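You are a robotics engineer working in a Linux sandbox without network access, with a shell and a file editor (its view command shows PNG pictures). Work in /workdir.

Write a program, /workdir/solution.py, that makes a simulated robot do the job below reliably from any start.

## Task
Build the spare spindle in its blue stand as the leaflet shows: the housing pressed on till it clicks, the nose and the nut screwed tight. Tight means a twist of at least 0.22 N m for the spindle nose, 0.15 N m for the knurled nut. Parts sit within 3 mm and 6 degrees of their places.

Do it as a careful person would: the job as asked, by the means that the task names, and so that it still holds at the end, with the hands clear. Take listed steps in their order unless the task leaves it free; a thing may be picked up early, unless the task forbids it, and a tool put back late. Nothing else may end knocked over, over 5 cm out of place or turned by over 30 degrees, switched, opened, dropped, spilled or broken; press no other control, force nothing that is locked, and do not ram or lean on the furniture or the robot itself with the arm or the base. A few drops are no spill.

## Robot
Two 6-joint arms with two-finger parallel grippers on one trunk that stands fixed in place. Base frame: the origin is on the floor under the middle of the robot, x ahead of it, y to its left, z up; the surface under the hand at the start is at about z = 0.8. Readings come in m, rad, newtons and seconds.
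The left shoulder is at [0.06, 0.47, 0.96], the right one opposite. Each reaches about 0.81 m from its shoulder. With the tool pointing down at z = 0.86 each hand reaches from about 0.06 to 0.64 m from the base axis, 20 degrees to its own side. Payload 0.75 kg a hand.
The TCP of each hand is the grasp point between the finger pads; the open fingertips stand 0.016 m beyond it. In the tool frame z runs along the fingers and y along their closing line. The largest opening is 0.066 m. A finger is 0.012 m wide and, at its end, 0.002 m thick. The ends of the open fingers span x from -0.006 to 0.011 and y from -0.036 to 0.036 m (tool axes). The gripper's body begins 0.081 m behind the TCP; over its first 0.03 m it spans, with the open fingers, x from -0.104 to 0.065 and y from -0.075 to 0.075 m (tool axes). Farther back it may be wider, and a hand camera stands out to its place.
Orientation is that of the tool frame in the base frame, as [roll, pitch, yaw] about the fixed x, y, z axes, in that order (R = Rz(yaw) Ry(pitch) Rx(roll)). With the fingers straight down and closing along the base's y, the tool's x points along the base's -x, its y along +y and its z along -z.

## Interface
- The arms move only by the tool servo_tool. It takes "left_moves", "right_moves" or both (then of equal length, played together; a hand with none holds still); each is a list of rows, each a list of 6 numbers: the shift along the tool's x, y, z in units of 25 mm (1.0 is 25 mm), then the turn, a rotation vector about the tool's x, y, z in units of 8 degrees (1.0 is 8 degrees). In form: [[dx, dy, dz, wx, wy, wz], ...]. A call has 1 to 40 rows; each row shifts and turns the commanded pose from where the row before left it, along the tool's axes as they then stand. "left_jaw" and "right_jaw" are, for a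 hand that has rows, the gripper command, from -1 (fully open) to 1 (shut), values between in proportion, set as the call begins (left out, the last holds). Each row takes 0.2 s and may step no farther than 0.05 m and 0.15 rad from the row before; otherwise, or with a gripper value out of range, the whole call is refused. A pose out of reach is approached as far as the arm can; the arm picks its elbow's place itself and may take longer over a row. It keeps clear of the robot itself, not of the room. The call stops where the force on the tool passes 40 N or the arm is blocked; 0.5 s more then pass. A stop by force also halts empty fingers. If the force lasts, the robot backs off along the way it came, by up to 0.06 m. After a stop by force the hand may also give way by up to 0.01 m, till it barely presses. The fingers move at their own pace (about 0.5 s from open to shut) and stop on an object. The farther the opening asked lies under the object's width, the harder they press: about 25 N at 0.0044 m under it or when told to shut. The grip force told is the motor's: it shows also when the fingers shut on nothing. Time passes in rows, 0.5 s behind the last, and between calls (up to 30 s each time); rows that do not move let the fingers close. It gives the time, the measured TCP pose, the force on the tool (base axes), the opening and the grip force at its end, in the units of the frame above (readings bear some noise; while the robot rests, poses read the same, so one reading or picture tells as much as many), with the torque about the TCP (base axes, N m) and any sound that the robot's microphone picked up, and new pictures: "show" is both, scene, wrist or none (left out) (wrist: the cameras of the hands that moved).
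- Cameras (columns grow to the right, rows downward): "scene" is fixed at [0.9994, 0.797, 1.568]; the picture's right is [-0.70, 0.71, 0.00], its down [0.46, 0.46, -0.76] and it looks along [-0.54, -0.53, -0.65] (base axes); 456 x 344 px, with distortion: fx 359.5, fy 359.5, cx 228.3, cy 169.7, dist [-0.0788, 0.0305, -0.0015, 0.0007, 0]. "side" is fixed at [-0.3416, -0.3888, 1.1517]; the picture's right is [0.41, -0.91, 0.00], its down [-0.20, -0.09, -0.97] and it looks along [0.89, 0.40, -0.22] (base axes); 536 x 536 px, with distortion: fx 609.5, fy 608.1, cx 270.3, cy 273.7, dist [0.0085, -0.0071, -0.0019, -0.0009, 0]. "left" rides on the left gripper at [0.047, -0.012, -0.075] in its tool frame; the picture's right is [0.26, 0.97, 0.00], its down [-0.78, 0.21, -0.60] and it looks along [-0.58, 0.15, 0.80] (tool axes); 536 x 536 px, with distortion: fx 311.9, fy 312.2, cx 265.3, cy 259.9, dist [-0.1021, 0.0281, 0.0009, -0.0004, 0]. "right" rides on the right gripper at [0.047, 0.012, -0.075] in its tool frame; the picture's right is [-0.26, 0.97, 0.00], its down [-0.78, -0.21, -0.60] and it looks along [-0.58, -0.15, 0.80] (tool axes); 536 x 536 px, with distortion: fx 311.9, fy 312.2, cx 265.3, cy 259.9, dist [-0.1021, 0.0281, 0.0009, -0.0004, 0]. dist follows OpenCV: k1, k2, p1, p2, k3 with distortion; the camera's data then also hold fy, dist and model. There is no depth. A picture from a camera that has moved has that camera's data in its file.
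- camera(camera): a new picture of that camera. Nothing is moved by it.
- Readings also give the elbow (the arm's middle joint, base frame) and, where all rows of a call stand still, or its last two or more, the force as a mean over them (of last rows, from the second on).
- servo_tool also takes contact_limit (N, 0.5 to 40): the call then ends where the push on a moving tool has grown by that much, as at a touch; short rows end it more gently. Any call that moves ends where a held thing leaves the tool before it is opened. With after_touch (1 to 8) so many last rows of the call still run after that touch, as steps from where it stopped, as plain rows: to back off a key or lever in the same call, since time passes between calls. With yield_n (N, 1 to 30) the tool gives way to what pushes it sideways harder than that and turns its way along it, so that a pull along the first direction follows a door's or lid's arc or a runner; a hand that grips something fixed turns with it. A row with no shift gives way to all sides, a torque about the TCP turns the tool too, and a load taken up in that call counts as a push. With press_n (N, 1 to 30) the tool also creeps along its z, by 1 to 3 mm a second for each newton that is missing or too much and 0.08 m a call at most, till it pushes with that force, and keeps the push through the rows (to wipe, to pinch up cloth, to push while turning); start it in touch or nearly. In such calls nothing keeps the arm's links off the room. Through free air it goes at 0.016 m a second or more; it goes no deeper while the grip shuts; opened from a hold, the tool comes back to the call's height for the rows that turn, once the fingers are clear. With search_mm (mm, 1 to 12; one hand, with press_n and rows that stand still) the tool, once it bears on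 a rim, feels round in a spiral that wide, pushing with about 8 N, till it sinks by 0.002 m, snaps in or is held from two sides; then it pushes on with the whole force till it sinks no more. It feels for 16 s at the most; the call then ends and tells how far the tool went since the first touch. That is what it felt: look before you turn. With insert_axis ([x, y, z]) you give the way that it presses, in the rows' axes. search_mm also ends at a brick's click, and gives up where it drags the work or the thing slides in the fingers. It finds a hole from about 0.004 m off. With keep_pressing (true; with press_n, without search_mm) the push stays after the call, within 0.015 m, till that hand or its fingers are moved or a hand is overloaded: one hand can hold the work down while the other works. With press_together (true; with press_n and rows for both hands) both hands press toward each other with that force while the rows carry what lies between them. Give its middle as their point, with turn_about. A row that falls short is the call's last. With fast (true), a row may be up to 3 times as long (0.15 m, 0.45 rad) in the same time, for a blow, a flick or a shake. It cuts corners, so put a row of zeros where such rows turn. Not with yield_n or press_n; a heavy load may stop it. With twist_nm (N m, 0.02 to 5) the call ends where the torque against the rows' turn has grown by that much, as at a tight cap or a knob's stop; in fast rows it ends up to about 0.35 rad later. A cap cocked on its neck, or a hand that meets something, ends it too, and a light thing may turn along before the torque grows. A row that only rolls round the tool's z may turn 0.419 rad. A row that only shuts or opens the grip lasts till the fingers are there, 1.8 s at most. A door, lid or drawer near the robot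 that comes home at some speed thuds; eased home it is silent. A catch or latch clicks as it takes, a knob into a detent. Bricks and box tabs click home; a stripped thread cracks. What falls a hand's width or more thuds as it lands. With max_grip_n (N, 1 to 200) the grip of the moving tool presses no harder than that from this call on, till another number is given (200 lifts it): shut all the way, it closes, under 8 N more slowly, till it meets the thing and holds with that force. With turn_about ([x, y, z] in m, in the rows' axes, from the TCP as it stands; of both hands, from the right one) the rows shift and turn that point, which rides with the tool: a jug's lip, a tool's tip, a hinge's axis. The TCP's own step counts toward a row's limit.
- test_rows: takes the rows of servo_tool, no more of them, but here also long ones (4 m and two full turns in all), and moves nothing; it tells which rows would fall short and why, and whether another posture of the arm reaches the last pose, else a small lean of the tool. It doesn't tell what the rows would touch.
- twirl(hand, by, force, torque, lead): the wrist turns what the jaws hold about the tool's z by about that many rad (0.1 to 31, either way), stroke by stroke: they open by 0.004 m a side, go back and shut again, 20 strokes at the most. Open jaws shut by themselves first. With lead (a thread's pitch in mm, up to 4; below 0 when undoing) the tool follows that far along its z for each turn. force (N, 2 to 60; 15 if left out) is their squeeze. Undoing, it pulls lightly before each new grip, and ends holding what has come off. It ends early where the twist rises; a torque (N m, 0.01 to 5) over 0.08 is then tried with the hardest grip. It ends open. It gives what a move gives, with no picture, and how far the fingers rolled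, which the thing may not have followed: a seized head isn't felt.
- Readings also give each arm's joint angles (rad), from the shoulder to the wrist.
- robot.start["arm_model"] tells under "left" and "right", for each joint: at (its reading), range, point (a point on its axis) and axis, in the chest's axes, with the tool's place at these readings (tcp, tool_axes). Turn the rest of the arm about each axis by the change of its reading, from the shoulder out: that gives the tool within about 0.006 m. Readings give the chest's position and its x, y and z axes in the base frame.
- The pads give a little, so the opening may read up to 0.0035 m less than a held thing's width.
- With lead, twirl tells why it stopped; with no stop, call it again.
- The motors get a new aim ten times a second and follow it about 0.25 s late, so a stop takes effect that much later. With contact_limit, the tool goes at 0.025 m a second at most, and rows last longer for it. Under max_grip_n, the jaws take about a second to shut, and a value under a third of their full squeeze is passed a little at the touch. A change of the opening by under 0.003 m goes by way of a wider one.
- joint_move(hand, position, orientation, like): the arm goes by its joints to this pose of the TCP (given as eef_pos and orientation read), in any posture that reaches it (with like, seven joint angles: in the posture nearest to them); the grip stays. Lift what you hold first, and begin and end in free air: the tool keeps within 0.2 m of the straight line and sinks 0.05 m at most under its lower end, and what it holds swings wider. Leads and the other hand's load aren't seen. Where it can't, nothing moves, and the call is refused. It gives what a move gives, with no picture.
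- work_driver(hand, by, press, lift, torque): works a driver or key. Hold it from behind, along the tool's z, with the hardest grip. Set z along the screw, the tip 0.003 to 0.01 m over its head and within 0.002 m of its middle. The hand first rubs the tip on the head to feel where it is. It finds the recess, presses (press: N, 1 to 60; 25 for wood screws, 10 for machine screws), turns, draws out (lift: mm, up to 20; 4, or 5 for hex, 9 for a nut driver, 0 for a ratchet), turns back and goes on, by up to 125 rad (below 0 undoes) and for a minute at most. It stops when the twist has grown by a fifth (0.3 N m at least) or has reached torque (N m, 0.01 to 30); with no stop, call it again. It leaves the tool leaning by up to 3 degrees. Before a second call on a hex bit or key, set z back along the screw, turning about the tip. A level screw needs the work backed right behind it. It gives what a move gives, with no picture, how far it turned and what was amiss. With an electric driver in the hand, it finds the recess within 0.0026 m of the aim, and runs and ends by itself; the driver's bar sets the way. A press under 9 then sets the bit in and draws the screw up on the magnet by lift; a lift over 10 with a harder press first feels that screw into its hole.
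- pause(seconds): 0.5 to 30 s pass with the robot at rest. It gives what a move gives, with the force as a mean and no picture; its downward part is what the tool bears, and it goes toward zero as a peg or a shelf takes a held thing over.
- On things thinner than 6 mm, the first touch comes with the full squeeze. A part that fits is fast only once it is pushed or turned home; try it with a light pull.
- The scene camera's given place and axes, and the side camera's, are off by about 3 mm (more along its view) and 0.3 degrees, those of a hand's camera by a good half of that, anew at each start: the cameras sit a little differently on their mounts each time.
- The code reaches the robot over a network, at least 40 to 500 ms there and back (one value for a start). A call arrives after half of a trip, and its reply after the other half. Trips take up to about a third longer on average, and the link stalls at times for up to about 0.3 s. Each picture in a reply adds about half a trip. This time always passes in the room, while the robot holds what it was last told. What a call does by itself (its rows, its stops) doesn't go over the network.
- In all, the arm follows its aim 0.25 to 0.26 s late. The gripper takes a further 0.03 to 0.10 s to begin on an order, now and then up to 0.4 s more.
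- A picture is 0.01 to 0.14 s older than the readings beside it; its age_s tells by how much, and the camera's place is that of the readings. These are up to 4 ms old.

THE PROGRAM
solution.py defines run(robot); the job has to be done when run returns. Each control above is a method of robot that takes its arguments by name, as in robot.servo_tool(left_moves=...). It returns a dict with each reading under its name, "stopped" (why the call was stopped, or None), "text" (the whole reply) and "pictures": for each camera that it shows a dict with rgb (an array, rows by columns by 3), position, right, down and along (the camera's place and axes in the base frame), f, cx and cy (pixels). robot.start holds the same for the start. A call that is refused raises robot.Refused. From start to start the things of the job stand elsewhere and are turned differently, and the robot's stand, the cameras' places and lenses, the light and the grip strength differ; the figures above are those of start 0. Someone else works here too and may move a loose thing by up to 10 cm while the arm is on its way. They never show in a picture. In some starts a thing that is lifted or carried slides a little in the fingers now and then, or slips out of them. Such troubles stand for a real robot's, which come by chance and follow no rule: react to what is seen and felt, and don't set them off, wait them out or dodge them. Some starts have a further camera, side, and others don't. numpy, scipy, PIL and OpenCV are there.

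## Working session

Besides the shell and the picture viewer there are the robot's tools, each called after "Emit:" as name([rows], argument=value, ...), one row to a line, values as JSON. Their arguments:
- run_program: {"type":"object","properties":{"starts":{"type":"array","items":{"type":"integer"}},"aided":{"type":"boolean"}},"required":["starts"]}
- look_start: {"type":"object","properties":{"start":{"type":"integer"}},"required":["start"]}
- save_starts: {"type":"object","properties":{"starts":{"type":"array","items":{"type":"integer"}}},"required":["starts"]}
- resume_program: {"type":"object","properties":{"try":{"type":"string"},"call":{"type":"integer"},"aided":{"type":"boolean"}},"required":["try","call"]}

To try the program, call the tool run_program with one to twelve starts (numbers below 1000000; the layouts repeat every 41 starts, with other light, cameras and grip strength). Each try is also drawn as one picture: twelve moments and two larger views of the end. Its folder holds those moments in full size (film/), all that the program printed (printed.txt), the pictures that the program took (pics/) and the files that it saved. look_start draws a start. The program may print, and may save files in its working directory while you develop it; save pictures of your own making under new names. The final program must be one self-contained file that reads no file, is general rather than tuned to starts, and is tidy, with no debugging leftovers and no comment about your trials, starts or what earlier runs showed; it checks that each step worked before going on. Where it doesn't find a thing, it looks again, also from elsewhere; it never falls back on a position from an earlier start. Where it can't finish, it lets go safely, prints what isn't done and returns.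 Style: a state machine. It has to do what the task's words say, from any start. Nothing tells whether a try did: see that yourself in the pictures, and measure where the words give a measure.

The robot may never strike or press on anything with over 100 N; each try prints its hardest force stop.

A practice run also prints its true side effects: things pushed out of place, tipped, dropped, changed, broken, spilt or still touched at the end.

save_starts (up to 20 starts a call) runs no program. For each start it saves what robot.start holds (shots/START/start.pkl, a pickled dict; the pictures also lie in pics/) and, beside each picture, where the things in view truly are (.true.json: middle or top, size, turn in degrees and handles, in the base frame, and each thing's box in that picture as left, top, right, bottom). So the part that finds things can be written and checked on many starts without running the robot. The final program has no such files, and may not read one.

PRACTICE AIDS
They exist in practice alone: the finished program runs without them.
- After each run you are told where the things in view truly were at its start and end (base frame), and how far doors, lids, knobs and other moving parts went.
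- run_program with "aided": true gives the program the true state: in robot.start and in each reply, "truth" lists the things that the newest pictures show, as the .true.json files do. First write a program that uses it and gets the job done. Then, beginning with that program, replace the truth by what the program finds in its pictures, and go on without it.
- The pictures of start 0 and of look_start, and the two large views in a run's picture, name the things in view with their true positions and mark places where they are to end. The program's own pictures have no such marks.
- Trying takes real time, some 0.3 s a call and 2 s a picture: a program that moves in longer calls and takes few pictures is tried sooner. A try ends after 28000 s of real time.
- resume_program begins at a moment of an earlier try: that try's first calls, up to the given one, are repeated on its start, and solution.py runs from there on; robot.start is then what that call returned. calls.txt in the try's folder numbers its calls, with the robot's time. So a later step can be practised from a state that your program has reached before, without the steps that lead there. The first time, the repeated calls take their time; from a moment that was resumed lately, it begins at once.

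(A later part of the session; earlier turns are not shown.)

View /workdir/dev/x270.png

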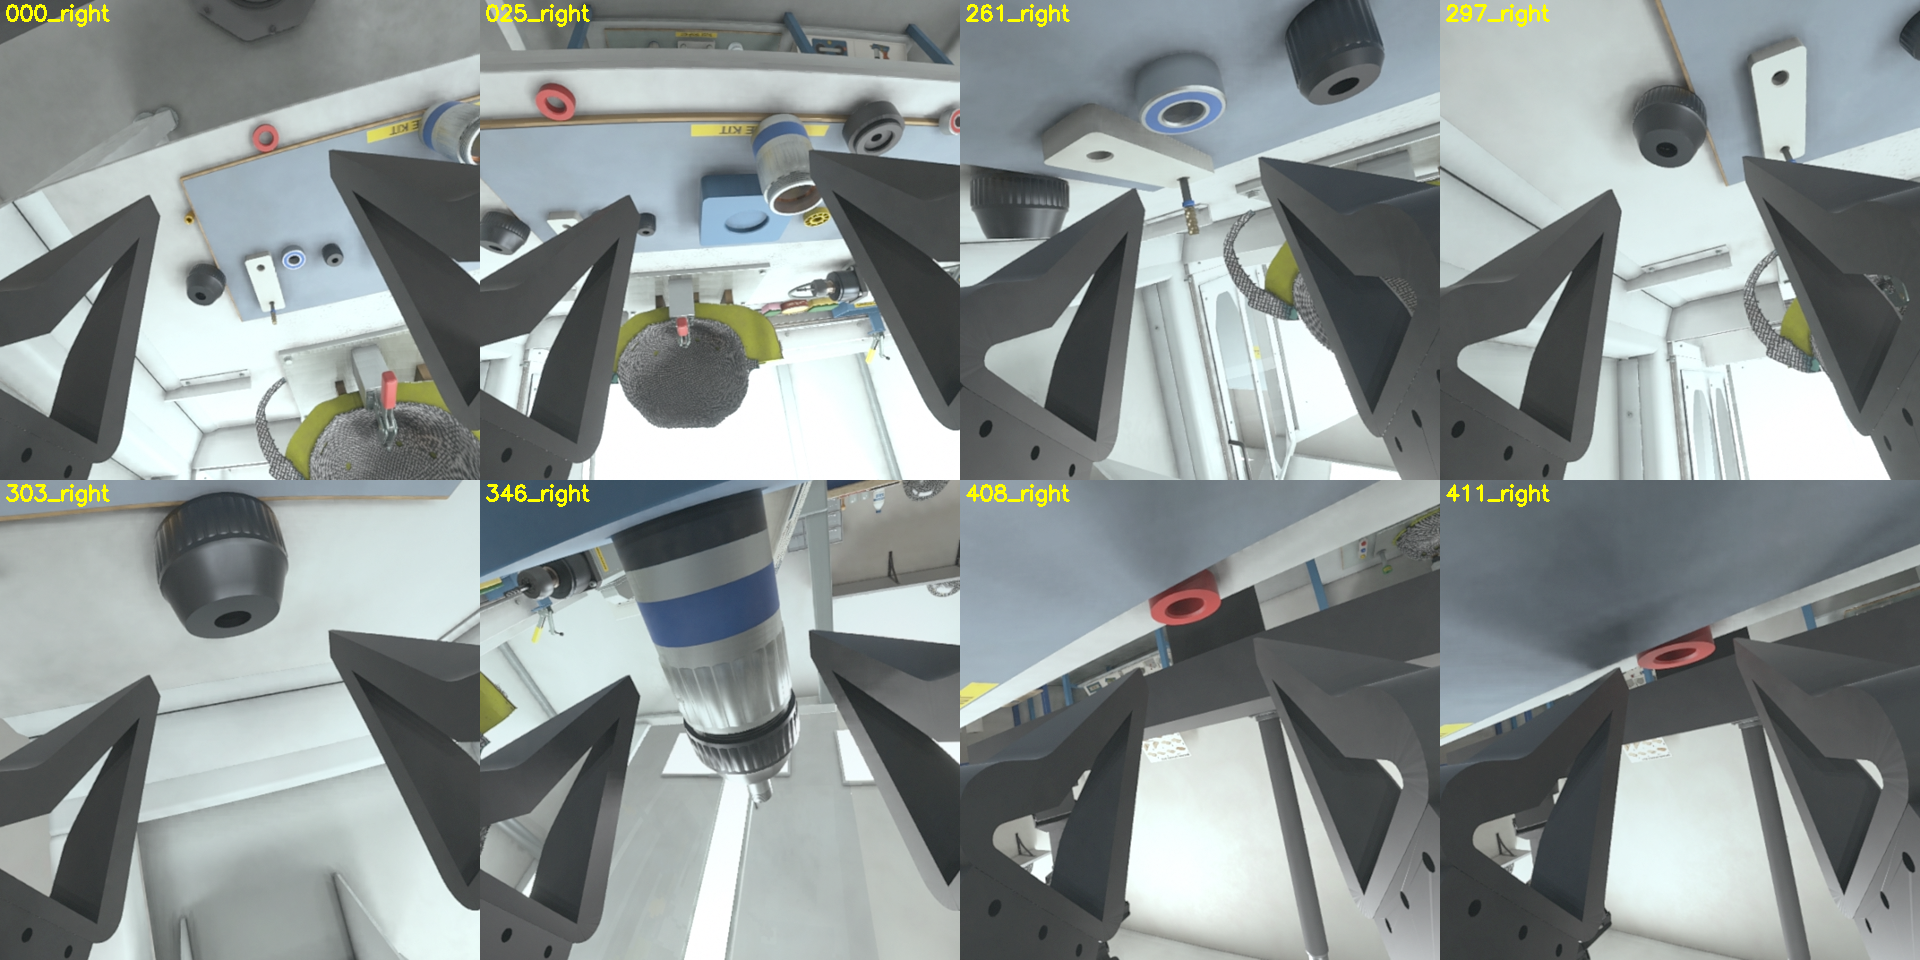

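View /workdir/runs/061_start270/film.png

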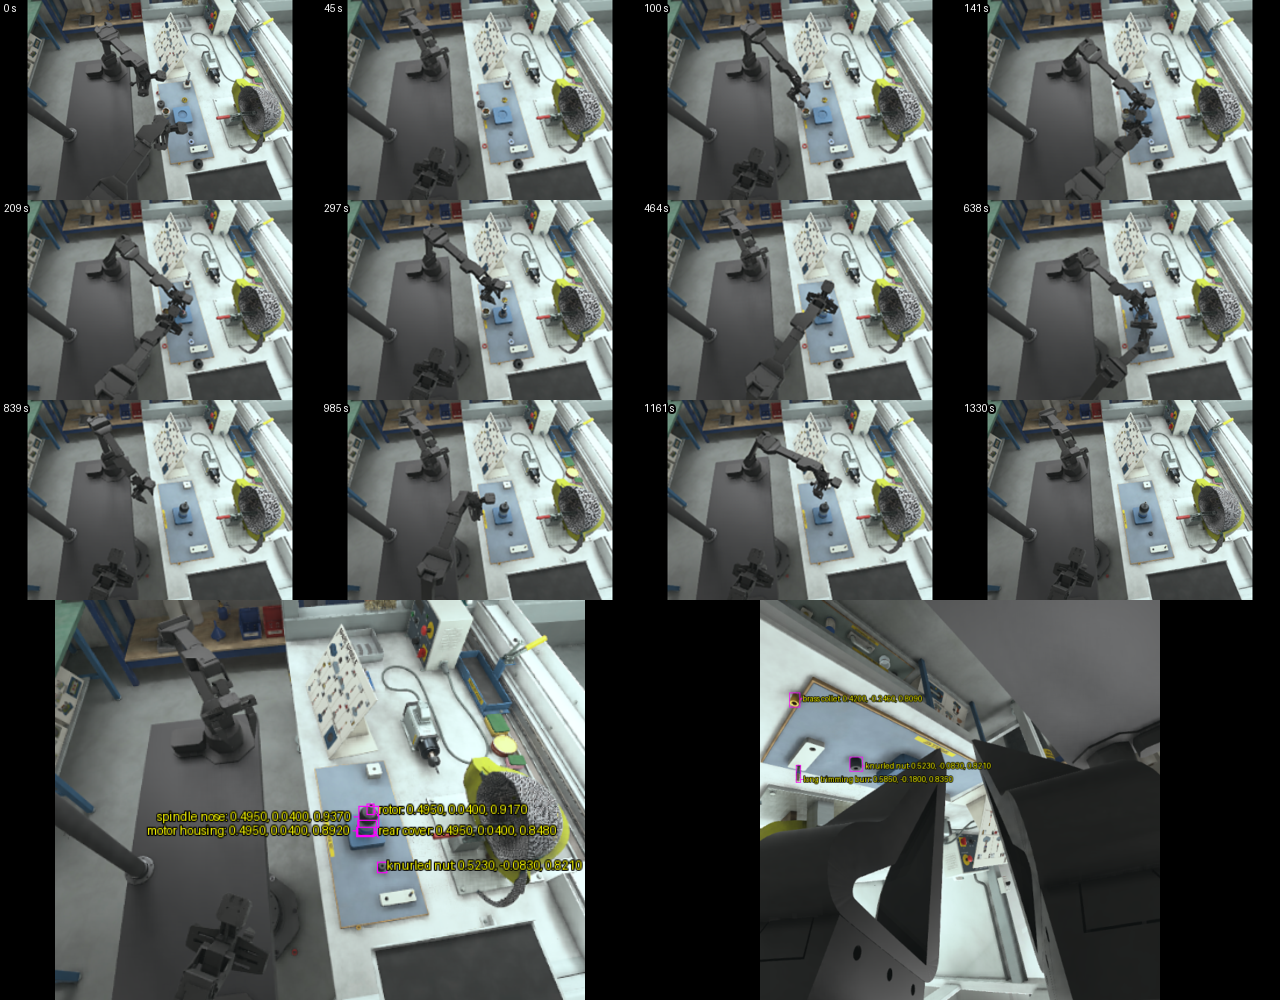

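```bash
cd /workdir; cat src/66_spotting.py src/65_finding.py; cat dev/t92.py
```

```text
# ---------------------------------------------------------------- finding the parts

def ramp(value, low, high):
    return np.clip((value - low) / (high - low), 0, 1)


class Colours:
    """Where a view shows each of the parts' colours, apart from the things that are known."""

    def __init__(self, view, known, label):
        self.view, self.edges = view, view.edge_maps(1.2)
        coarse = np.stack(np.meshgrid(*(np.arange(2, size, 4) for size in view.size)), -1)
        x, y, _ = view.on_level(coarse, TABLE).T.reshape(3, *coarse.shape[:2])
        self.open = cv2.resize((x > TABLE_EDGE).astype(np.float32), view.size) * (view.mask == 0) * self.beside(known)
        self.unlabelled = self.beside([label])
        samples = view.smooth[2::4, 2::4].reshape(-1, 3)
        on_mat = (over_board(x, y, -8 * MM) & (self.open[2::4, 2::4] > 0)).ravel()
        mat = np.median(samples[on_mat], 0) if on_mat.sum() > 100 else np.median(samples, 0) * 0.75 * MAT_COLOUR
        r, g, b = np.moveaxis((view.smooth + 4) / mat * MAT_COLOUR, -1, 0).astype(np.float32)
        light = (r + g + b) / 3
        self.maps = {"red": ramp(1 - np.maximum(g, b) / r, 0.14, 0.3) * ramp((g - b) / (abs(r - b) + 0.01), 0.35, 0.2),
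                     "yellow": ramp(1 - b / g, 0.33, 0.5) * ramp(g / r, 0.62, 0.72),
                     "blue": ramp(1 - r / b, 0.34, 0.48) * ramp(light, 0.25, 0.4),
                     "dark": ramp(light, 0.88, 0.62) * ramp(abs(b - r) / (light + 0.4), 0.17, 0.11)}

    def beside(self, things):
        """A mask of what the picture shows beside these things."""
        view, free = self.view, np.ones(self.view.mask.shape, np.uint8)
        for points in [apply(thing.pose, thing.shape.cloud) for thing in things]:
            points = points[(points - view.eye) @ view.pose[:3, 2] > 0.02]
            if len(points):
                cv2.fillConvexPoly(free, cv2.convexHull(np.round(view.project(points)).astype(np.int32)), 0)
        return cv2.erode(free, np.ones((5, 5), np.uint8))

    def at(self, pixels, colour):
        """How open the picture is at these pixels, and how much of the colour it shows there."""
        whole = np.round(pixels).astype(int)
        x, y = np.moveaxis(np.clip(whole, 0, self.view.size - 1), -1, 0)
        weight = self.open[y, x] * (x == whole[..., 0]) * (y == whole[..., 1])
        if colour == "yellow":
            weight = weight * self.unlabelled[y, x]
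        return weight, weight * self.maps[colour][y, x]

    def likeness(self, part, pose, shifts):
        """How well colours and edges match the part at each shift from a pose, and how much of it is in sight."""
        view, shape, back = self.view, part.shape, inverse(pose)
        middle, eye = apply(pose, shape.middle), apply(back, view.eye)
        sight = swing(UP, unit(middle - view.eye))
        grid = np.mgrid[-1.15:1.15:22j, -1.15:1.15:22j].reshape(2, -1).T
        points = middle + grid[np.hypot(*grid.T) < 1.2] * shape.reach @ sight[:, :2].T
        met = np.nan_to_num(shape.crossings(apply(back, 2 * points - view.eye), eye))
        painted = (met.max(1) > 0) & np.isin(met.argmax(1), part.painted)
        moves = (view.project(middle + shifts) - view.project(middle))[:, None]
        weight, colour = self.at(view.project(points) + moves, part.colour)
        both, seen = colour @ painted, weight @ painted
        overlap = both / (seen + colour.sum(1) - both + 2)
        rim, tangents = view.outline(Thing(part.name, shape, pose), (), 3.5)
        pixels, normals, _ = view.across(apply(pose, rim), tangents @ pose[:3, :3].T)
        edges = view.edge_score(self.edges, pixels + moves, normals).sum(1) / (len(rim) + 10)
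        return overlap + 2 * edges, (seen / (painted.sum() + 2)) ** 2 / np.sum((middle - view.eye) ** 2)


def seeds(palettes, part):
    """Places where the views agree on a patch of the part's colour and about its size."""
    step = 3 * MM
    x, y = np.meshgrid(np.arange(TABLE_EDGE, 0.23, step), np.arange(-0.42, 0.38, step), indexing="ij")
    points = np.stack([x, y, np.where(over_board(x, y, 0), 0, TABLE) + part.paint_level], -1)
    weight = colour = 0
    for palette in palettes:
        offsets = points - palette.view.eye
        near = (offsets @ palette.view.pose[:3, 2] > 0.02) / (offsets ** 2).sum(-1) ** 2
        more_weight, more_colour = palette.at(palette.view.project(points), part.colour)
        weight, colour = weight + near * more_weight, colour + near * more_colour
    share, size = colour / (weight + 10), part.shape.radius / step
    patch = cv2.GaussianBlur(share, (0, 0), 0.7 * size) - cv2.GaussianBlur(share, (0, 0), 1.3 * size)
    least = max(0.012, 0.3 * patch.max() if part.colour == "dark" else 0)
    peaks = (patch == cv2.dilate(patch, np.ones((int(size) * 2 + 1,) * 2))) & (patch > least)
    return points[peaks][np.argsort(-patch[peaks])[:4]]


def stances(part, place):
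    """The ways that a part can rest near a place: its pose, the shifts from it, and how unlikely each of those is."""
    shape = part.shape
    span = max(9 * MM, shape.radius * (1 if part.name == "motor housing" else 0.5))
    shifts = np.mgrid[-span:span:11j, -span:span:11j, 0:1].reshape(3, -1).T
    rims = np.vstack([circle(40) * r + UP * z for r, z in shape.start]) - shape.middle
    on_edge = over_board(*place[:2], 2 * shape.radius) and not over_board(*place[:2], -shape.radius)
    ways = [(0, 0), *[(180, 0)] * (part.name not in TWO_FACED), *((90, h) for h in range(0, 360, 30)),
            *itertools.product((12, 18, 26, 35, 45) * bool(on_edge), range(0, 360, 45))]
    for tilt, heading in ways:
        turn = about_z(heading * DEG) @ about_y(tilt * DEG)
        x, y, z = np.moveaxis(rims @ turn.T + (place * (1, 1, 0) + shifts)[:, None], -1, 0)
        by_board, by_table = np.where(over_board(x, y, 0), -z, -1).max(1), TABLE - z.min(1)
        if tilt % 90:
            inner = place + shifts - turn[:, 2] * shape.radius / np.sin(tilt * DEG) * 1.5
            fits = (abs(by_board - by_table) < 3 * MM) & over_board(inner[:, 0], inner[:, 1], 0)
        else:
            fits = (by_board < by_table) | over_board(*(place + shifts).T[:2], 2 * MM)
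        if fits.any():
            heights = np.maximum(by_board, by_table)[fits]
            pose = frame(turn, place * (1, 1, 0) + UP * heights.mean() - turn @ shape.middle)
            yield pose, shifts[fits] + UP * (heights - heights.mean())[:, None], 0.04 * (tilt > 0) + 0.06 * (tilt > 90)


def rate(palettes, part, pose, shifts):
    scores, weights = np.array([palette.likeness(part, pose, shifts) for palette in palettes]).transpose(1, 0, 2)
    return (scores * weights).sum(0) / (weights.sum(0) + 1.5)


def recognise(cell, palettes, part, place):
    """The best pose of a part near a place, with its score."""
    around = place + np.vstack([circle(8) * part.shape.radius * 0.8, UP * 0])
    sights = [(palette.view.shows(around) * palette.at(palette.view.project(around), part.colour)[0]).mean() ** 2
              / np.linalg.norm(palette.view.eye - place) for palette in palettes]
    palettes = [palettes[k] for k in np.argsort(sights)[::-1][:3] if sights[k] > 0.3]
    if not palettes:
        return 0, None
    rough = []
    for pose, shifts, unlikely in stances(part, place):
        scores = rate(palettes, part, pose, shifts)
        rough.append((scores.max() - unlikely, shifted(pose, shifts[scores.argmax()]), unlikely))
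    rough.sort(key=merit, reverse=True)
    views, best = [palette.view for palette in palettes], (0, None)
    for score, pose, unlikely in rough[:4]:
        if score > max(0.4, 0.7 * rough[0][0]):
            trial = Thing(part.name, part.shape, pose, resting_doubt(pose, 2 * MM, 8 * DEG))
            hiders = [BOARD] + cell.fixtures[3:] + [other for other in cell.known_parts() if other is not part]
            fit(views, [trial], [hiders] * len(views), (2.5, 1.8, 1.2, 0.8))
            fitted = rate(palettes, part, trial.pose, np.zeros((1, 3)))[0] - unlikely
            best = max(best, (fitted, trial.pose), key=merit)
    return best


def resting_doubt(pose, place, turn):
    """What can be in doubt about a part at rest: the bench sets its height and its tilt, unless it leans."""
    if 0.1 < abs(pose[2, 2]) < 0.995:
        return spread(place, turn)
    return spread([place, place, 0.4 * MM], [0.3 * DEG, 0.3 * DEG, turn])


def in_holder(cell, views, part):
    """The part's pose if the views show it standing in its block."""
    best = (0.5, None)
    for pose in part.holders:
        trial = Thing(part.name, part.shape, pose, spread([MM, MM, 0.4 * MM], 0.5 * DEG))
        support = fit(views, [trial], [cell.fixtures[3:]] * len(views), (2, 1.3, 0.9))
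        counts, shares = np.array(list(support.values())).T
        best = max(best, (counts @ shares / (counts.sum() + 10), trial.pose), key=merit)
    note("holder", part.name, best[0])
    return best[1]


def spot(cell, views, parts, least=0.8):
    """Finds the parts anew in the views. Those that are not found are left without a pose."""
    for view in views:
        view.doubt = None
    for part in parts:
        part.pose = in_holder(cell, views, part) if views else None
        part.sure = part.pose is not None
    for dark in (False, True):
        group = [part for part in parts if part.pose is None and (part.colour == "dark") == dark]
        if not group or not views:
            continue
        palettes = [Colours(view, cell.fixtures[3:] + cell.known_parts(), cell.fixtures[2]) for view in views]
        found = [(*recognise(cell, palettes, part, place), part) for part in group for place in seeds(palettes, part)]
        for score, pose, part in sorted(found, key=merit, reverse=True):
            if score > least and part.pose is None:
                middle, radius = apply(pose, part.shape.middle), part.shape.radius
                if all(np.linalg.norm(middle - other.middle) > 0.7 * (radius + other.shape.radius)
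                       for other in cell.known_parts()):
                    part.pose, part.sure = pose, score > 1.55 and pose[2, 2] > 0.995
                    note("spotted", part.name, round(score, 2), part.middle * 1e3, part.axis)


def shift_onto_edges(views, thing, doubt, hiders, dice):
    """Moves a thing, within that doubt, to where its edges fall best on those in the pictures."""
    terms = []
    for view, hidden in zip(views, hiders):
        points, tangents = view.outline(thing, hidden, 4.0)
        if len(points):
            points = apply(thing.pose, points)
            normals = view.across(points, tangents @ thing.pose[:3, :3].T)[1]
            terms.append((view, view.edge_maps(2.5), points - thing.middle, normals))

    def score(twists):
        turns = Rotation.from_rotvec(twists[:, 3:]).as_matrix().transpose(0, 2, 1)
        middles = thing.middle + twists[:, None, :3]
        return sum(view.edge_score(maps, view.project(points @ turns + middles), normals).sum(1)
                   for view, maps, points, normals in terms)

    if terms:
        twist = evolve(score, doubt, dice, 10, 300)
        thing.pose = shifted(turned_about(thing.pose, thing.middle, rotation(twist[3:])), twist[:3])
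# ---------------------------------------------------------------- finding the board

def blueness(colours):
    red, blue = colours[..., 0], colours[..., 2]
    return np.clip((blue - red) / (blue + red + 40), -0.05, 0.35)


def board_pattern(x, y, stand_x, stand_y):
    """How blue the bench should look where a line of sight meets the mat's level and the stand's top."""
    on_stand = np.minimum(np.maximum(abs(x), abs(y)), np.maximum(abs(stand_x), abs(stand_y))) < 0.055
    return ((abs(x - 0.005) < 0.127) & (abs(y) < 0.277)) + 1.5 * on_stand


def find_board(views):
    """The board's origin in the frame of the views, to a few centimetres."""
    step = 0.01
    x, y = np.meshgrid(np.arange(0.05, 0.95, step), np.arange(-0.75, 0.75, step), indexing="ij")
    points = np.stack([x, y, np.full_like(x, MAT_LEVEL)], -1)
    x, y = np.meshgrid(np.arange(-18, 19) * step, np.arange(-33, 34) * step, indexing="ij")
    pattern, score = board_pattern(x, y, x, y), 0
    for view in views:
        seen = view.shows(points).astype(float)
        blue = seen * blueness(view.colours(view.project(points)))
        n, p, pp, b, pb = (cv2.filter2D(image, -1, pattern ** power, borderType=cv2.BORDER_CONSTANT)
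                           for image, power in ((seen, 0), (seen, 1), (seen, 2), (blue, 0), (blue, 1)))
        score = score + (pb - p * b / (n + 1)) / np.sqrt(pp - p * p / (n + 1) + 20)
    return points[np.unravel_index(score.argmax(), score.shape)]


def evolve(score, doubt, dice, rounds, count):
    """Draws twists, narrows the draw round by round to those that score best, and gives its last mean."""
    mean = np.zeros(6)
    for _ in range(rounds):
        twists = dice.multivariate_normal(mean, doubt, count)
        best = twists[np.argsort(score(twists))[-count // 8:]] - mean
        mean, doubt = mean + best.mean(0), 0.75 * best.T @ best / len(best) + 0.25 * doubt
    return mean


def match_board(view, dice):
    """Moves a camera that is much in doubt to where the board's outlines fall best on the steps in blue."""
    blue, free, doubt = blueness(view.smooth), (view.mask == 0).astype(np.float32), 2 * view.doubt
    for blur in (40, 10):
        around = cv2.blur(blue * free, (3 * blur,) * 2) / (cv2.blur(free, (3 * blur,) * 2) + 1e-6)
        contrast = (np.clip(cv2.blur(blue, (4, 4)) - around, -0.05, 0.05) * free).ravel().astype(float)
        drawn = dice.choice(contrast.size, 3000, p=contrast ** 2 / (contrast @ contrast))
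        rays = view.rays(np.column_stack(np.unravel_index(drawn, blue.shape)[::-1])).astype(np.float32)

        def score(twists):
            x, y, z = Rotation.from_rotvec(twists[:, 3:]).as_matrix().astype(np.float32).transpose(1, 0, 2) @ rays.T
            eye_x, eye_y, eye_z = (view.eye + twists[:, :3]).astype(np.float32).T[..., None]
            reaches = [(level - eye_z) / np.minimum(z, -1e-3) for level in (0, STAND_TOP)]
            pattern = board_pattern(*(at + reach * way for reach in reaches for at, way in ((eye_x, x), (eye_y, y))))
            return pattern @ (np.sign(contrast[drawn]) - np.sign(contrast[drawn]).mean())

        view.pose, doubt = moved(view.pose, evolve(score, doubt, dice, 14, 200)), spread(8 * MM, 1.5 * DEG)
import sys,glob,pickle,json; sys.path.insert(0,'dev')
import spindle; from spindle import *
from devtools import crop
from t90 import load
c,o=load(221); st=c.robot.start; D='runs/058_start221/pics/'
told={}
for a in c.arms:
    a.find_mount(st['pictures'][a.side],st)
    told[a]=inverse(frame(Rotation.from_euler('xyz',st[a.side+'_orientation']).as_matrix(),st[a.side+'_eef_pos']))@camera_pose(st['pictures'][a.side])
cur={}
def at(n,**op):
    cur.clear()
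    for a in c.arms:
        try: j=json.load(open(f'{D}{n:03d}_{a.side}.json'))
        except FileNotFoundError: continue
        j['rgb']=cv2.imread(f'{D}{n:03d}_{a.side}.png')[...,::-1].copy(); cur[a.side]=j
        tool=camera_pose(j)@inverse(told[a]); a.q=a.backward(tool); a.unexplained=frame(); a.opening=op.get(a.side,0.066)
c.pictures=lambda *arms:cur
ns=sorted({int(f.split('/')[-1][:3]) for f in glob.glob(D+'*.png')})
for n in ns[1:13]:
    at(n)
    for a in c.arms:
        if a.side in cur: c.other(a).q=c.other(a).parked; v=sight(c,a); print(n,a.side,v and round(v.agreement,2),end='; ')
for p in list(c.parts.values())[:8]: p.pose=frame(None,UP*p.seat); p.seated=True
L,R=c.arms
for n in (421,424,437,441,463):
    at(n,left=0.066,right=0.028 if n<460 else 0.0105)
    for a in c.arms:
        try: look_at_spindle(c,a)
        except Trouble as e: print(e)
p=c.parts['brass collet']; R.held=p
p.pose=frame(None,apply(R.tool,PINCH)-UP*p.grip); R.in_hand=inverse(R.tool)@p.pose
ims=[]
def note(w,*a):
    if w=='measure' and p in a[1]:
        print('   ',(p.place*1e3).round(1),(p.axis[:2]*57.3).round(1),[(n,round(s,2)) for (v,t),(n,s) in a[2].items() if t is p],'line',(centre_line(c,p,p.entry)*1e3).round(1))
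        ims.append(np.hstack([crop(v,list(a[1]),c.hiders(arm),p.middle,60,4,spacing=5) for arm,v in a[0].items()]))
spindle.note=note
for n,d,g in ((463,spread(2*MM,4*DEG),1),(463,spread(1.5*MM,2*DEG),1),(466,spread(.8*MM,1.2*DEG),1),(473,spread(1.5*MM,2*DEG),0),(480,spread(1.5*MM,2*DEG),0)):
    at(n,right=0.0105); p.pose=R.tool@R.in_hand; print(n,'expected',(p.place*1e3).round(1),(p.axis[:2]*57.3).round(1),R.q.round(2))
    if n==480: pickle.dump(0,open('/dev/null','wb'))
    print('  seen',examine(c,[R,L],p,d,guide_of(c,p) if g else None),(p.place*1e3).round(1),(p.axis[:2]*57.3).round(1))
while len(ims)%2: ims.append(ims[0]*0)
cv2.imwrite('dev/m221b.png',np.vstack([np.hstack(ims[i:i+2]) for i in range(0,len(ims),2)]))
```

```bash
cd /workdir; cat src/60_cell.py src/68_looking.py; sed -n 1,127p src/30_kit.py
```

```text
# ---------------------------------------------------------------- the robot at the bench

AGREED = 0.33        # share of the known edges that a picture has to show for its camera's pose to count
STILL = [0.0] * 6    # a row that does not move


class Trouble(Exception):
    """A step did not work."""


class Cell:
    """Both arms and what is known of the things around them."""

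    def __init__(self, robot):
        self.robot = robot
        self.arms = [Arm(side, robot.start) for side in ("left", "right")]
        self.fixtures = fixtures()
        self.parts = {name: Part(name) for name in PROFILES}
        self.furniture = furniture()
        self.dice = np.random.default_rng(0)
        self.latched, self.lost_at = False, None

    def other(self, arm):
        return self.arms[arm is self.arms[0]]

    def known_parts(self):
        return [part for part in self.parts.values() if part.pose is not None]

    def spindle(self):
        return [part for part in self.parts.values() if part.seated]

    def line_up(self):
        """Puts the seated parts on one axis, through the mean of the places at which the upper ones were seen."""
        middle = np.mean([part.place[:2] for part in self.spindle()[3:]], axis=0)
        for part in self.spindle():
            part.pose = frame(None, np.append(middle, part.level))

    # calls

    def take(self, reply):
        """Takes in a reply. The housing's catch is heard to snap when it takes, and to pop when it lets go."""
        for sound in re.findall("snap|pop", str(reply.get("heard"))):
            self.latched = sound == "snap"
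        for arm in self.arms:
            arm.read(reply)
            if arm.held:
                arm.held.pose = arm.tool @ arm.in_hand
        return reply

    def servo(self, rows, **options):
        """Plays rows for one or both arms, with the jaws as last wished."""
        length = max(len(r) for r in rows.values())
        rows = {arm: r + [STILL] * (length - len(r)) for arm, r in rows.items()}
        jaws = {f"{arm.side}_jaw": float(np.clip(1 - 2 * arm.jaw / FULL_OPENING, -1, 1)) for arm in rows}
        for first in range(0, length, 40):
            moves = {f"{arm.side}_moves": r[first:first + 40] for arm, r in rows.items()}
            reply = self.take(self.robot.servo_tool(**moves, **jaws, **options))
            if "out of reach" in reply["text"]:
                reply = {**reply, "stopped": "a pose was out of reach"}
            if reply["stopped"]:
                for arm in rows:
                    arm.reset_aim()
                break
        for arm in self.arms:
            if arm.held and arm.opening < arm.held.width - min(6 * MM, 0.6 * arm.held.width):
                part, arm.held = arm.held, None
                self.lost_at, part.pose = part.middle, None
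                raise Trouble(f"the {part.name} slipped out of the {arm.side} hand")
        return reply

    def follow(self, paths, pace=0.8, push=(0, 0, 0, 0, 0, 0), free=True, **options):
        """Moves arms along paths of joints. `push` is the force and torque that the tool should bring to bear."""
        rows = {arm: arm.rows(path, pace, (np.reshape(push, (2, 3)) @ arm.base[:3, :3]).ravel())
                for arm, path in paths.items()}
        before = {arm: ([arm.q] + list(path))[-2] for arm, path in paths.items()}
        reply = self.servo(rows, **options, **({"fast": True} if pace > 1 else {}))
        if free and not reply["stopped"]:
            for arm, path in paths.items():
                arm.learn_band(np.median([before[arm], path[-1], arm.q], axis=0) - before[arm])
        return reply

    def line(self, arm, goal, step=10 * MM):
        """Joints along the straight line from the tool's pose to the goal."""
        start = arm.tool
        twist = twist_between(start, goal)
        count = 1 + int(max(np.linalg.norm(twist[:3]) / step, np.linalg.norm(twist[3:]) / 0.2))
        path = [arm.q]
        for share in np.arange(1, count + 1) / count:
            path.append(arm.joints_for(moved(start, twist * share) @ inverse(arm.unexplained), path[-1]))
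        return path[1:]

    def slide(self, arm, goal, **options):
        return self.follow({arm: self.line(arm, goal)}, **options)

    def nudge(self, arm, point, to, turn=(0, 0, 0), free=True, **options):
        """Moves a point of the tool to a place nearby."""
        before, aim = arm.q, arm.nudged(point, to - apply(arm.tool, point), turn)
        reply = self.servo({arm: arm.rows_to(aim, 5 * MM)}, **options)
        if free and not reply["stopped"]:
            arm.learn_band(arm.q - before)
        return reply

    def press(self, arm, force, **options):
        """Makes the fingertips push down with that force, beyond the joints' friction."""
        (low, high), lead = arm.band(arm.q), -force * arm.jacobian(arm.q, PINCH)[2] / STIFFNESS
        lead += (low + high + np.clip(lead / 2e-3, -1, 1) * (high - low)) / 2
        return self.servo({arm: arm.rows_to(arm.forward(arm.q + lead))}, **options)

    def relax(self, arm, **options):
        """Sets the command to the middle of the dead bands, where the arm neither presses nor creeps."""
        return self.press(arm, 0, **options)

    def come_down(self, arm, tool):
        """Travels to a pose by way of a point above it, so that the joints arrive turning as on the way down."""
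        goal, cloud = arm.joints_for(tool), self.cloud(arm)
        if goal is None:
            raise Trouble(f"the {arm.side} arm cannot reach so far")
        points = [goal - share * np.array([0, 0.06, 0.03, 0, -0.09, 0]) for share in (1, 0.7, 0.4)]
        self.travel(arm, max(points, key=lambda q: min(self.clearance(arm, q, cloud), 3 * MM)))
        self.drive(arm, [goal], pace=0.3)

    def set_jaw(self, arm, opening, rows=3, **options):
        arm.jaw = opening
        return self.servo({arm: [STILL] * rows}, **options)

    # looking

    def pictures(self, *arms):
        return self.servo({arm: [STILL] for arm in arms}, show="wrist")["pictures"]

    def views(self, *arms):
        pictures = self.pictures(*arms)
        return {arm: arm.view(pictures[arm.side]) for arm in arms}

    def hiders(self, arm):
        other = self.other(arm)
        return [BOARD] + self.fixtures[3:] + self.known_parts() + hand_hulls(other.tool, other.opening)

    def measure(self, views, things=(), widths=(3, 2, 1.3, 0.9, 0.7)):
        """Fits the cameras to the fixtures, and those of the things that are in doubt to the pictures."""
        support = fit(list(views.values()), self.fixtures + list(things), [self.hiders(arm) for arm in views], widths)
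        for arm, view in views.items():
            counts, shares = np.array([value for (seen, _), value in support.items() if seen is view]).T
            view.agreement = counts @ shares / (counts.sum() + 10)
            if view.agreement > AGREED:
                arm.learn(view)
        for arm in self.arms:
            if arm.held in things:
                arm.in_hand = inverse(arm.tool) @ arm.held.pose
        note("measure", views, things, support)
        return support

    def calibrate(self, views, things=()):
        """Like `measure`, for cameras that may be some degrees off."""
        for arm, view in views.items():
            unsure = np.sqrt(np.diag(view.doubt)[3:].max())
            if unsure > 0.4 * DEG:
                span = min(9 * DEG, 3 * unsure)
                turn_onto_edges(view, self.fixtures + list(things), arm.tool[:3, 3], span, span / 8)
        return self.measure(views, things, (7, 5, 4, 3, 2, 1.3, 0.9, 0.7))

    # keeping clear

    def cloud(self, arm, leaving_out=(), other_at=None):
        """Points (x, y, z, radius) of all that the arm has to keep clear of, the other arm as it is or at a posture."""
        other = self.other(arm)
        things = [t for t in self.fixtures[3:] + self.known_parts() if t is not arm.held and t not in leaving_out]
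        points = np.vstack([apply(thing.pose, thing.shape.cloud) for thing in things])
        return np.vstack([np.column_stack([points, np.zeros(len(points))]),
                          other.cloud(other.q if other_at is None else other_at, other.opening)])

    def elbow_room(self, spheres):
        """How far each sphere keeps from the furniture."""
        return np.min([hull.distance(spheres[:, :3]) for hull in self.furniture], axis=0) - spheres[:, 3]

    def clearance(self, arm, q, cloud, opening=None, carrying=True):
        """How far the hand, the forearm and what is held keep from the cloud, the board and the table."""
        tool = arm.tool_at(q)
        near = cloud[np.linalg.norm(cloud[:, :3] - apply(tool, UP * -0.08), axis=1) - cloud[:, 3] < 0.2]
        gaps = [0.05]
        for hull in hand_hulls(tool, opening or max(arm.opening, arm.jaw)):
            margin = 0 if hull.name == "finger" else 3 * MM
            gaps.append(height_over_bench(apply(hull.pose, hull.shape.corners)) - margin)
            if len(near):
                gaps.append((hull.shape.distance(apply(inverse(hull.pose), near[:, :3])) - near[:, 3]).min() - margin)
        if carrying and arm.held:
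            shape, pose = arm.held.shape, tool @ arm.in_hand
            gaps.append(height_over_bench(apply(pose, shape.cloud)))
            if len(near):
                local = apply(inverse(pose), near[:, :3]) - shape.middle
                gap = np.maximum(np.hypot(local[:, 0], local[:, 1]) - shape.radius, abs(local[:, 2]) - shape.middle[2])
                gaps.append((gap - near[:, 3]).min())
        high = cloud[cloud[:, 2] + cloud[:, 3] > 0.05]
        spheres = arm.spheres(q)
        forearm = spheres[:6]
        gaps.append(self.elbow_room(spheres).min())
        gaps.append((np.linalg.norm(high[:, None, :3] - forearm[:, :3], axis=2) - high[:, 3:] - forearm[:, 3]).min())
        return min(gaps)

    def route(self, arm, goal, margin, rounds):
        """The shortest clear path of joints to the goal, through a growing net of postures; None if there is none."""
        cloud, ends = self.cloud(arm), np.array([arm.q, goal])
        gaps, heights = np.array([(self.clearance(arm, q, cloud), arm.tool_at(q)[2, 3]) for q in ends]).T
        lengths = np.array([0.55, 0.55, 0.45, 0.15, 0.2, 0.08])

        def clear(q):
            away = np.linalg.norm((q - ends) * lengths, axis=1)
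            return (arm.tool_at(q)[2, 3] > min(0.11, *(heights - 5 * MM + 0.2 * away))
                    and self.clearance(arm, q, cloud) > min(margin, *(gaps - MM + margin * away / 0.1)))

        def passable(a, b):
            count = int(np.abs(b - a) @ lengths / 0.02) + 1
            return all(clear(a + (b - a) * k / count) for k in sorted(range(1, count), key=lambda k: -(k & -k)))

        nodes, verdicts = [*ends, arm.parked], {}
        fresh = [end + by * np.array([0, -1, 0.15, 0, 0.85 * np.cos(end[3]), 0])
                 for end in ends for by in (0.12, 0.3, 0.6)]
        fresh += [np.array([waist, -0.5, 1.6, *end[3:]])
                  for end in ends if abs(end[3]) > 1 for waist in (end[0], arm.parked[0])]
        fresh += [arm.nearest(pose, end, 0.05) for end in ends for by in (0.04, 0.1)
                  for pose in (backed_off(arm.forward(end), by), shifted(arm.forward(end), UP * by))]
        for _ in range(rounds):
            nodes += [q for q in np.clip(fresh, LOWEST, HIGHEST) if clear(q)]
            while True:
                costs = cdist(nodes * lengths, nodes * lengths) + 0.05
                for pair, verdict in verdicts.items():
                    costs[pair] = costs[pair] * verdict
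                (distances, before), way = dijkstra(costs, indices=0, return_predecessors=True), [1]
                while way[0] > 0:
                    way.insert(0, before[way[0]])
                if way[0] < 0:
                    break
                for a, b in zip(way, way[1:]):
                    if (a, b) not in verdicts:
                        verdicts[a, b] = verdicts[b, a] = passable(nodes[a], nodes[b])
                    if not verdicts[a, b]:
                        break
                else:
                    return [nodes[k] for k in way[1:]]
            shut_in = np.array(nodes)[min(np.isfinite(distances), np.isinf(distances), key=sum)]
            fresh = [self.dice.choice(shut_in) + self.dice.normal(0, step / lengths)
                     for step in (0.015, 0.03, 0.06) * 7]
        return None

    def way_to(self, arm, goal):
        """A path with as wide a margin as there is room for; None if there is none."""
        return (self.route(arm, goal, 18 * MM, 3) or self.route(arm, goal, 11 * MM, 5)
                or self.route(arm, goal, 5 * MM, 12))

    def drive(self, arm, path, pace=0.8):
        reply = self.follow({arm: [q for corner in path[:-1] for q in (corner, corner)] + path[-1:]}, pace)
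        if reply["stopped"]:
            raise Trouble(f"the {arm.side} arm was stopped: {reply['stopped']}")

    def travel(self, arm, goal):
        path = None if goal is None else self.way_to(arm, goal)
        if not path:
            raise Trouble(f"the {arm.side} arm has no clear way")
        self.drive(arm, path)

    def park(self, arm):
        if np.abs(arm.q - arm.parked).max() > 0.1:
            self.travel(arm, arm.parked)

    def way_to_fold(self, arm, origin):
        """A path on which the hand swings away from furniture that is near, is drawn in to the shoulder, and parks."""
        tucked, options = [-1.0, 2.55, 0, 1.15, 0], []
        for share in (0, 0.2, 0.4, 0.6):
            waist = arm.q[0] + share * (arm.parked[0] - arm.q[0])
            corners = np.array([arm.q, [waist, *arm.q[1:]], [waist, *tucked], [arm.parked[0], *tucked]])
            spheres = np.vstack([arm.spheres(q) for q in np.linspace(corners[:-1], corners[1:], 10).reshape(-1, 6)])
            gaps = self.elbow_room(spheres - np.append(origin, 0))
            options.append((share + (np.maximum(1 - gaps / 0.042, 0) ** 2).sum(), corners[1:]))
        return [*np.repeat(min(options, key=price)[1], 2, axis=0), arm.parked]

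    def fold(self, origin):
        """Parks both arms while no more is known than roughly where the board's origin lies."""
        reply = self.follow({arm: self.way_to_fold(arm, origin) for arm in self.arms})
        if reply["stopped"]:
            raise Trouble(f"the arms were stopped: {reply['stopped']}")


def height_over_bench(points):
    outside = np.maximum(abs(points[:, 0] - 5 * MM) - 130 * MM, abs(points[:, 1]) - 280 * MM)
    return np.minimum(np.maximum(points[:, 2], outside), points[:, 2] - TABLE).min()


def leaning(point, heading, lean, pose=None):
    """The tool with its fingertips on a point of a pose's frame, leaning from that frame's axis, the camera low."""
    turn = about_z(heading) @ about_y(np.pi - lean)
    tool = frame(turn, point - turn @ PINCH)
    return tool if pose is None else pose @ tool
# ---------------------------------------------------------------- looking

# Where the left arm looks to survey the bench (the right one mirrors it): focus, slope, distance, turn of the heading.
SURVEY = [((-20, 90), 60, 300, 30), ((-120, 50), 50, 260, 35), ((-125, 230), 50, 260, 30),
          ((-40, 300), 60, 270, 30), ((40, 230), 60, 270, -10), ((60, 40), 68, 270, 0)]
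SEEN = 0.44     # share of a thing's edges that a picture has to show
CLEAR = 0.85    # to be seen clearly, that share as against the share of all known edges


def vantage(cell, arm, focus, slope, distance, aside=20 * DEG, turn=0, reserved=()):
    """Joints from which the arm's camera looks down that slope at the focus; None if there are none.

    `aside` is the line of sight's angle from the fingers: up to 24 degrees it passes ahead of them, beyond that
    between them. `reserved` are further clouds to keep clear of.
    """
    sight = unit(np.array([-np.sin(aside), 0.1 * arm.sign, np.cos(aside)]))
    heading, cloud, options = arm.heading(focus) + turn * arm.sign, np.vstack([cell.cloud(arm), *reserved]), []
    for veer, tilt, back in itertools.product(np.arange(-3, 4), (0, 1, -1, 2, 3), (0, 1, 2, 3)):
        axes = about_z(heading + veer * 15 * DEG) @ about_y(np.pi / 2 + slope - tilt * 8 * DEG + aside)
        tool = frame(axes, focus - axes @ (sight * (distance + back * 0.03) + arm.mount[:3, 3]))
        cost = 0.3 * veer ** 2 + 0.4 * tilt ** 2 + 0.7 * back ** 2 + arm.strain(arm.backward(inverse(arm.base) @ tool))
        options.append((cost, tool))
    for cost, tool in sorted(options, key=price)[:120]:
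        q = arm.joints_for(tool)
        if cost + arm.strain(q) < np.inf and cell.clearance(arm, q, cloud) > 15 * MM:
            return q
    return None


def go_to_vantage(cell, arm, *where, **how):
    """Tells if there was a vantage with a clear way to it."""
    goal = vantage(cell, arm, *where, **how)
    path = None if goal is None else cell.way_to(arm, goal)
    if path:
        cell.drive(arm, path)
    return bool(path)


def sight(cell, arm):
    """A view whose camera pose the fixtures bear out, or None. It calibrates the arm, afresh if need be."""
    picture, trials = cell.pictures(arm)[arm.side], []
    before = arm.errors, arm.doubt, arm.seen_at, arm.calibrated
    if arm.calibrated:
        view = arm.view(picture)
        cell.calibrate({arm: view})
        trials.append((view.agreement + 0.08, view, (arm.errors, arm.doubt, arm.seen_at, True)))
    for _ in range(2):
        if trials and trials[-1][0] > 0.62:
            break
        arm.forget()
        view = arm.view(picture)
        match_board(view, cell.dice)
        support = cell.measure({arm: view}, widths=(5, 4, 3, 2, 1.3, 0.9, 0.7))
        count, share = support[view, cell.fixtures[3]]
        if count > 100 and share > 0.62:
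            trials.append((view.agreement, view, (arm.errors, arm.doubt, arm.seen_at, True)))
    _, view, (arm.errors, arm.doubt, arm.seen_at, arm.calibrated) = max([(0.47, None, before)] + trials, key=merit)
    return view


def sweep(cell, stray):
    """Views of the whole bench. With `stray`, they are taken from somewhat other places."""
    views = []
    for arm in cell.arms:
        cell.park(cell.other(arm))
        for (x, y), slope, distance, turn in SURVEY:
            dx, dy, steeper, veer = stray * cell.dice.uniform(-1, 1, 4)
            focus = np.array([x + 40 * dx, y * arm.sign + 50 * dy, 0]) * MM
            slope, turn = (slope + 10 * steeper) * DEG, (turn + 30 * veer) * DEG
            if go_to_vantage(cell, arm, focus, slope, distance * MM, 14 * DEG, turn):
                views.append(sight(cell, arm))
    return [view for view in views if view]


def look_around(cell, place, distance):
    """Views of a place on the bench from two sides, by the nearer arm."""
    arm, views = min(cell.arms, key=lambda arm: arm.distance(place)), []
    cell.park(cell.other(arm))
    for slope, turn in ((58, 0), (50, 45)):
        if go_to_vantage(cell, arm, place, slope * DEG, distance, 16 * DEG, turn * DEG):
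            views.append(sight(cell, arm))
    return [view for view in views if view]


def look_at_spindle(cell, arm):
    views = cell.views(arm)
    cell.calibrate(views, cell.spindle()[3:])
    if views[arm].agreement < AGREED:
        raise Trouble(f"the {arm.side} camera does not show the spindle where it should be")


def examine(cell, arms, part, doubt, guide=None, clearly=False):
    """Fits a part anew in the arms' pictures, and with it the seated part that guides it. Tells if it was seen.

    A part in a hand is also sought where it may have slid to. If it is not seen, all stays as it was.
    """
    views = cell.views(*arms)
    things, hand = [part] + [guide] * bool(guide), next((arm for arm in arms if arm.held is part), None)
    kept = [(item, dict(vars(item))) for item in things + list(arms) + list(views.values())]
    wide = np.sqrt(doubt[0, 0]) * 312 / np.linalg.norm(part.middle - views[arms[0]].eye)
    trials = []
    for attempt in range(3 if hand else 1):
        if attempt:
            slide = np.kron(np.eye(2), hand.tool[:3, :3])
            slide = slide @ spread(np.array([5, 0.7, 5]) * MM, np.array([2, 12, 2]) * DEG) @ slide.T
            shift_onto_edges(views.values(), part, slide, [cell.hiders(arm) for arm in views], cell.dice)
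        part.doubt = doubt
        if guide:
            guide.doubt = spread([MM, MM, 0.3 * MM], 0.4 * DEG)
        support = cell.measure(views, things, [w for w in (9, 6.5, 4.5) if w < 1.5 * wide] + [3, 2, 1.3, 0.9, 0.7])
        counts, shares = np.array([support[view, part] for view in views.values()]).T
        for thing in things:
            thing.doubt = None
        needed = max(SEEN, clearly * CLEAR * np.mean([view.agreement for view in views.values()]))
        margin = counts @ shares / (counts.sum() + 3) - needed - 0.04 * bool(attempt)
        trials.append((margin, [(item, dict(vars(item))) for item, _ in kept]))
        for item, state in kept:
            vars(item).update(state)
        if margin > 0.1:
            break
    margin, states = max(trials, key=merit)
    if margin > 0:
        for item, state in states:
            vars(item).update(state)
    return margin > 0
# ---------------------------------------------------------------- the kit

MAT_LEVEL = 0.81    # over the floor, roughly
TABLE, TABLE_EDGE = -10 * MM, -168 * MM
MAT_COLOUR = np.array([0.88, 1.0, 1.14])
STAND_TOP = 33 * MM
BOARD = Thing("board", box((-125, 135), (-280, 280), (-10, -2)), frame())

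# The parts in the order of the leaflet, each with its profile of (radius, height) in mm.
PROFILES = {
    "rear cover": [(5.1, 0), (25, 0), (26, 0.9), (26, 19), (21.8, 19), (21.8, 24.8), (20.6, 26), (14.2, 26),
                   (13.2, 24.9), (13.2, 20), (5.1, 20)],
    "small bearing": [(5.3, 0), (7.2, 0), (10.9, 0), (12.7, 0), (12.7, 12), (10.9, 12), (7.2, 12), (5.3, 12)],
    "rotor": [(0, 0), (4.8, 0), (4.8, 28), (7.7, 28), (7.7, 33), (14.5, 33), (14.5, 39.3), (14.5, 71.4), (14.5, 77.7),
              (12.3, 80), (9.9, 80), (9.9, 88), (7.2, 88), (7.2, 146.3), (7.2, 154.8), (5.3, 156), (5.3, 140),
              (0, 140)],
    "motor housing": [(22, 0), (26.1, 0), (26.1, 10.2), (26.1, 26.2), (26.1, 65), (23.8, 65), (23.8, 73.8), (23, 75),
                      (20.3, 75), (20.3, 60), (16, 60), (16, 10), (22, 10)],
    "cooling fan": [(8, 0), (19, 0), (19, 10), (17.4, 10), (10.6, 10), (8.3, 10)],
    "large bearing": [(8, 0), (9.7, 0), (14, 0), (15.7, 0), (15.7, 13), (14, 13), (9.7, 13), (8, 13)],
    "spindle nose": [(24.5, 0), (27.6, 0), (27.6, 18.9), (20.1, 36), (8, 36), (8, 32), (24.5, 14)],
    "dust ring": [(7.7, 0), (14.1, 0), (14.1, 9), (8.5, 9), (7.7, 7.9)],
    "brass collet": [(3.2, 0), (3.9, 0), (5.2, 9.7), (5.9, 9.7), (5.9, 18), (3.9, 18), (3.2, 17)],
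    "long trimming burr": [(0, 0), (2.3, 0), (2.8, 0.8), (2.8, 28.5), (4, 28.5), (4, 31.4), (3.4, 31.4), (3.4, 50),
                           (0, 50)],
    "knurled nut": [(7.7, 0), (12.6, 0), (12.6, 18), (10.3, 22.6), (4.5, 22.6), (4.5, 18.5), (7.7, 18.5)],
}

# name: height of the grip on the part, height of its foot when it first meets its seat, and when it is home
PLACES = {
    "rear cover": (13, 33, 25),
    "small bearing": (9.5, 51, 45),
    "rotor": (66, 57, 29),
    "motor housing": (50, 185, 45),
    "cooling fan": (6, 185, 117),
    "large bearing": (8, 185, 127),
    "spindle nose": (11, 185, 110),
    "dust ring": (5.5, 185, 146),
    "brass collet": (15, 185, 175),
    "long trimming burr": (41, 193, 175),
    "knurled nut": (11, 225, 174),
}

# name: colour, the faces of the profile that have it (all, if none are named), and the height at which it shows best
PAINTS = {
    "rear cover": ("dark", (), 14),
    "small bearing": ("red", (1, 5), 12),
    "rotor": ("dark", (6,), 10),
    "motor housing": ("blue", (2,), 14),
    "cooling fan": ("yellow", (), 7),
    "large bearing": ("blue", (1, 5), 13),
    "spindle nose": ("dark", (), 17),
    "dust ring": ("red", (), 6),
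    "brass collet": ("yellow", (), 9),
    "long trimming burr": ("dark", (), 3),
    "knurled nut": ("dark", (), 11),
}

# The holes in the board's two blocks, in which the slender parts are kept.
HOLDERS = {"rotor": [(80, 225, 2)], "long trimming burr": [(90, -220, 0), (20, -220, 0)]}
# The part that each one goes into. All others go over the rotor.
GUIDES = {"rear cover": None, "small bearing": "rear cover", "rotor": "small bearing",
          "long trimming burr": "brass collet"}
# Further heights of the foot at which a bore meets something that fits closely.
NARROWS = {"spindle nose": (153,), "knurled nut": (206.5, 187)}
MASSES = {"rear cover": 0.07, "rotor": 0.24, "motor housing": 0.33, "spindle nose": 0.1}
TWO_FACED = ("small bearing", "cooling fan", "large bearing", "dust ring")
# These would tip over between the fingers if they were pressed on a rim.
TIPPING = ("small bearing", "brass collet", "long trimming burr")

# What is held against a thread, the twists that are asked and aimed at, its length as an angle, and the grip on it.
Thread = collections.namedtuple("Thread", "body asked aim length squeeze")
THREADS = {"spindle nose": Thread("motor housing", 0.22, 0.29, 1400 * DEG, 16),
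           "knurled nut": Thread("rotor", 0.15, 0.24, 1520 * DEG, 200)}
THREAD_LENGTH = 4 * MM
# name: the height at which it is held, and how deep between the fingers
HOLDS = {"motor housing": (80 * MM, 8 * MM), "rotor": (165.5 * MM, 2.5 * MM)}


class Part(Thing):
    """A part of the spindle. It is `sure` once it has been seen closely, and `seated` once it is in its place."""

    def __init__(self, name):
        super().__init__(name, Lathe(PROFILES[name]))
        self.grip, self.entry, self.seat = np.array(PLACES[name]) * MM
        self.width = 2 * self.shape.radius_at(self.grip)
        self.narrows = [self.entry, *np.array(NARROWS.get(name, ())) * MM]
        self.mass = MASSES.get(name, 0.02)
        self.colour, faces, level = PAINTS[name]
        self.painted, self.paint_level = faces or range(len(self.shape.start)), level * MM
        self.landing = self.seat + THREAD_LENGTH * (name in THREADS)
        self.holders = [frame(None, np.array(place) * MM) for place in HOLDERS.get(name, ())]
        self.sure = self.seated = False
        self.turned = 0

    @property
    def level(self):
        """The height at which its foot should stand on the spindle, as far as it has been turned."""
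        thread = THREADS.get(self.name)
        return self.landing - THREAD_LENGTH * min(1, self.turned / thread.length) if thread else self.seat


def over_board(x, y, beyond):
    """Which places lie over the board, widened by that much."""
    return (abs(x - 5 * MM) < 130 * MM + beyond) & (abs(y) < 280 * MM + beyond)


def fixtures():
    """What is fixed to the board."""
    def at(x, y):
        return frame(None, (x * MM, y * MM, 0))
    return [Thing("board", Block(260, 560, -10, -0.5, 0.1), at(5, 0)),
            Thing("mat", Block(254, 554, -1, 0, 0.1), at(5, 0)),
            Thing("label", Block(13, 130, -1, 0.2, 0.1), at(-113, 0)),
            Thing("stand", Stand(), at(0, 0)),
            Thing("rotor block", Block(47, 47, 0, 30, 4.6), at(80, 225)),
            Thing("burr block", Block(103.5, 35, 0, 12, 4.7), at(55, -220))]


def furniture():
    """Room to keep out of around the board: shelf, leaflet, clamp, machine, the robot's own plinth and the like."""
    shelf = [(x, y, z) for x in (-120, 215) for y, z in ((-365, 365), (-365, 325), (-520, 225), (-520, 400))]
    easel = [(x, y, z) for y in (300, 770) for x, z in ((-110, -10), (10, 265), (40, 265), (130, -10))]
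    return [Hull(shelf), Hull(easel), box((-175, 700), (-700, -490), (-10, 600)),
            box((170, 400), (-105, -70), (85, 135)), box((270, 400), (-125, -50), (-10, 135)),
            box((320, 650), (-300, 200), (-10, 280)), box((245, 345), (180, 600), (-10, 100)),
            box((-900, -180), (-900, 900), (-100, 25))]
```

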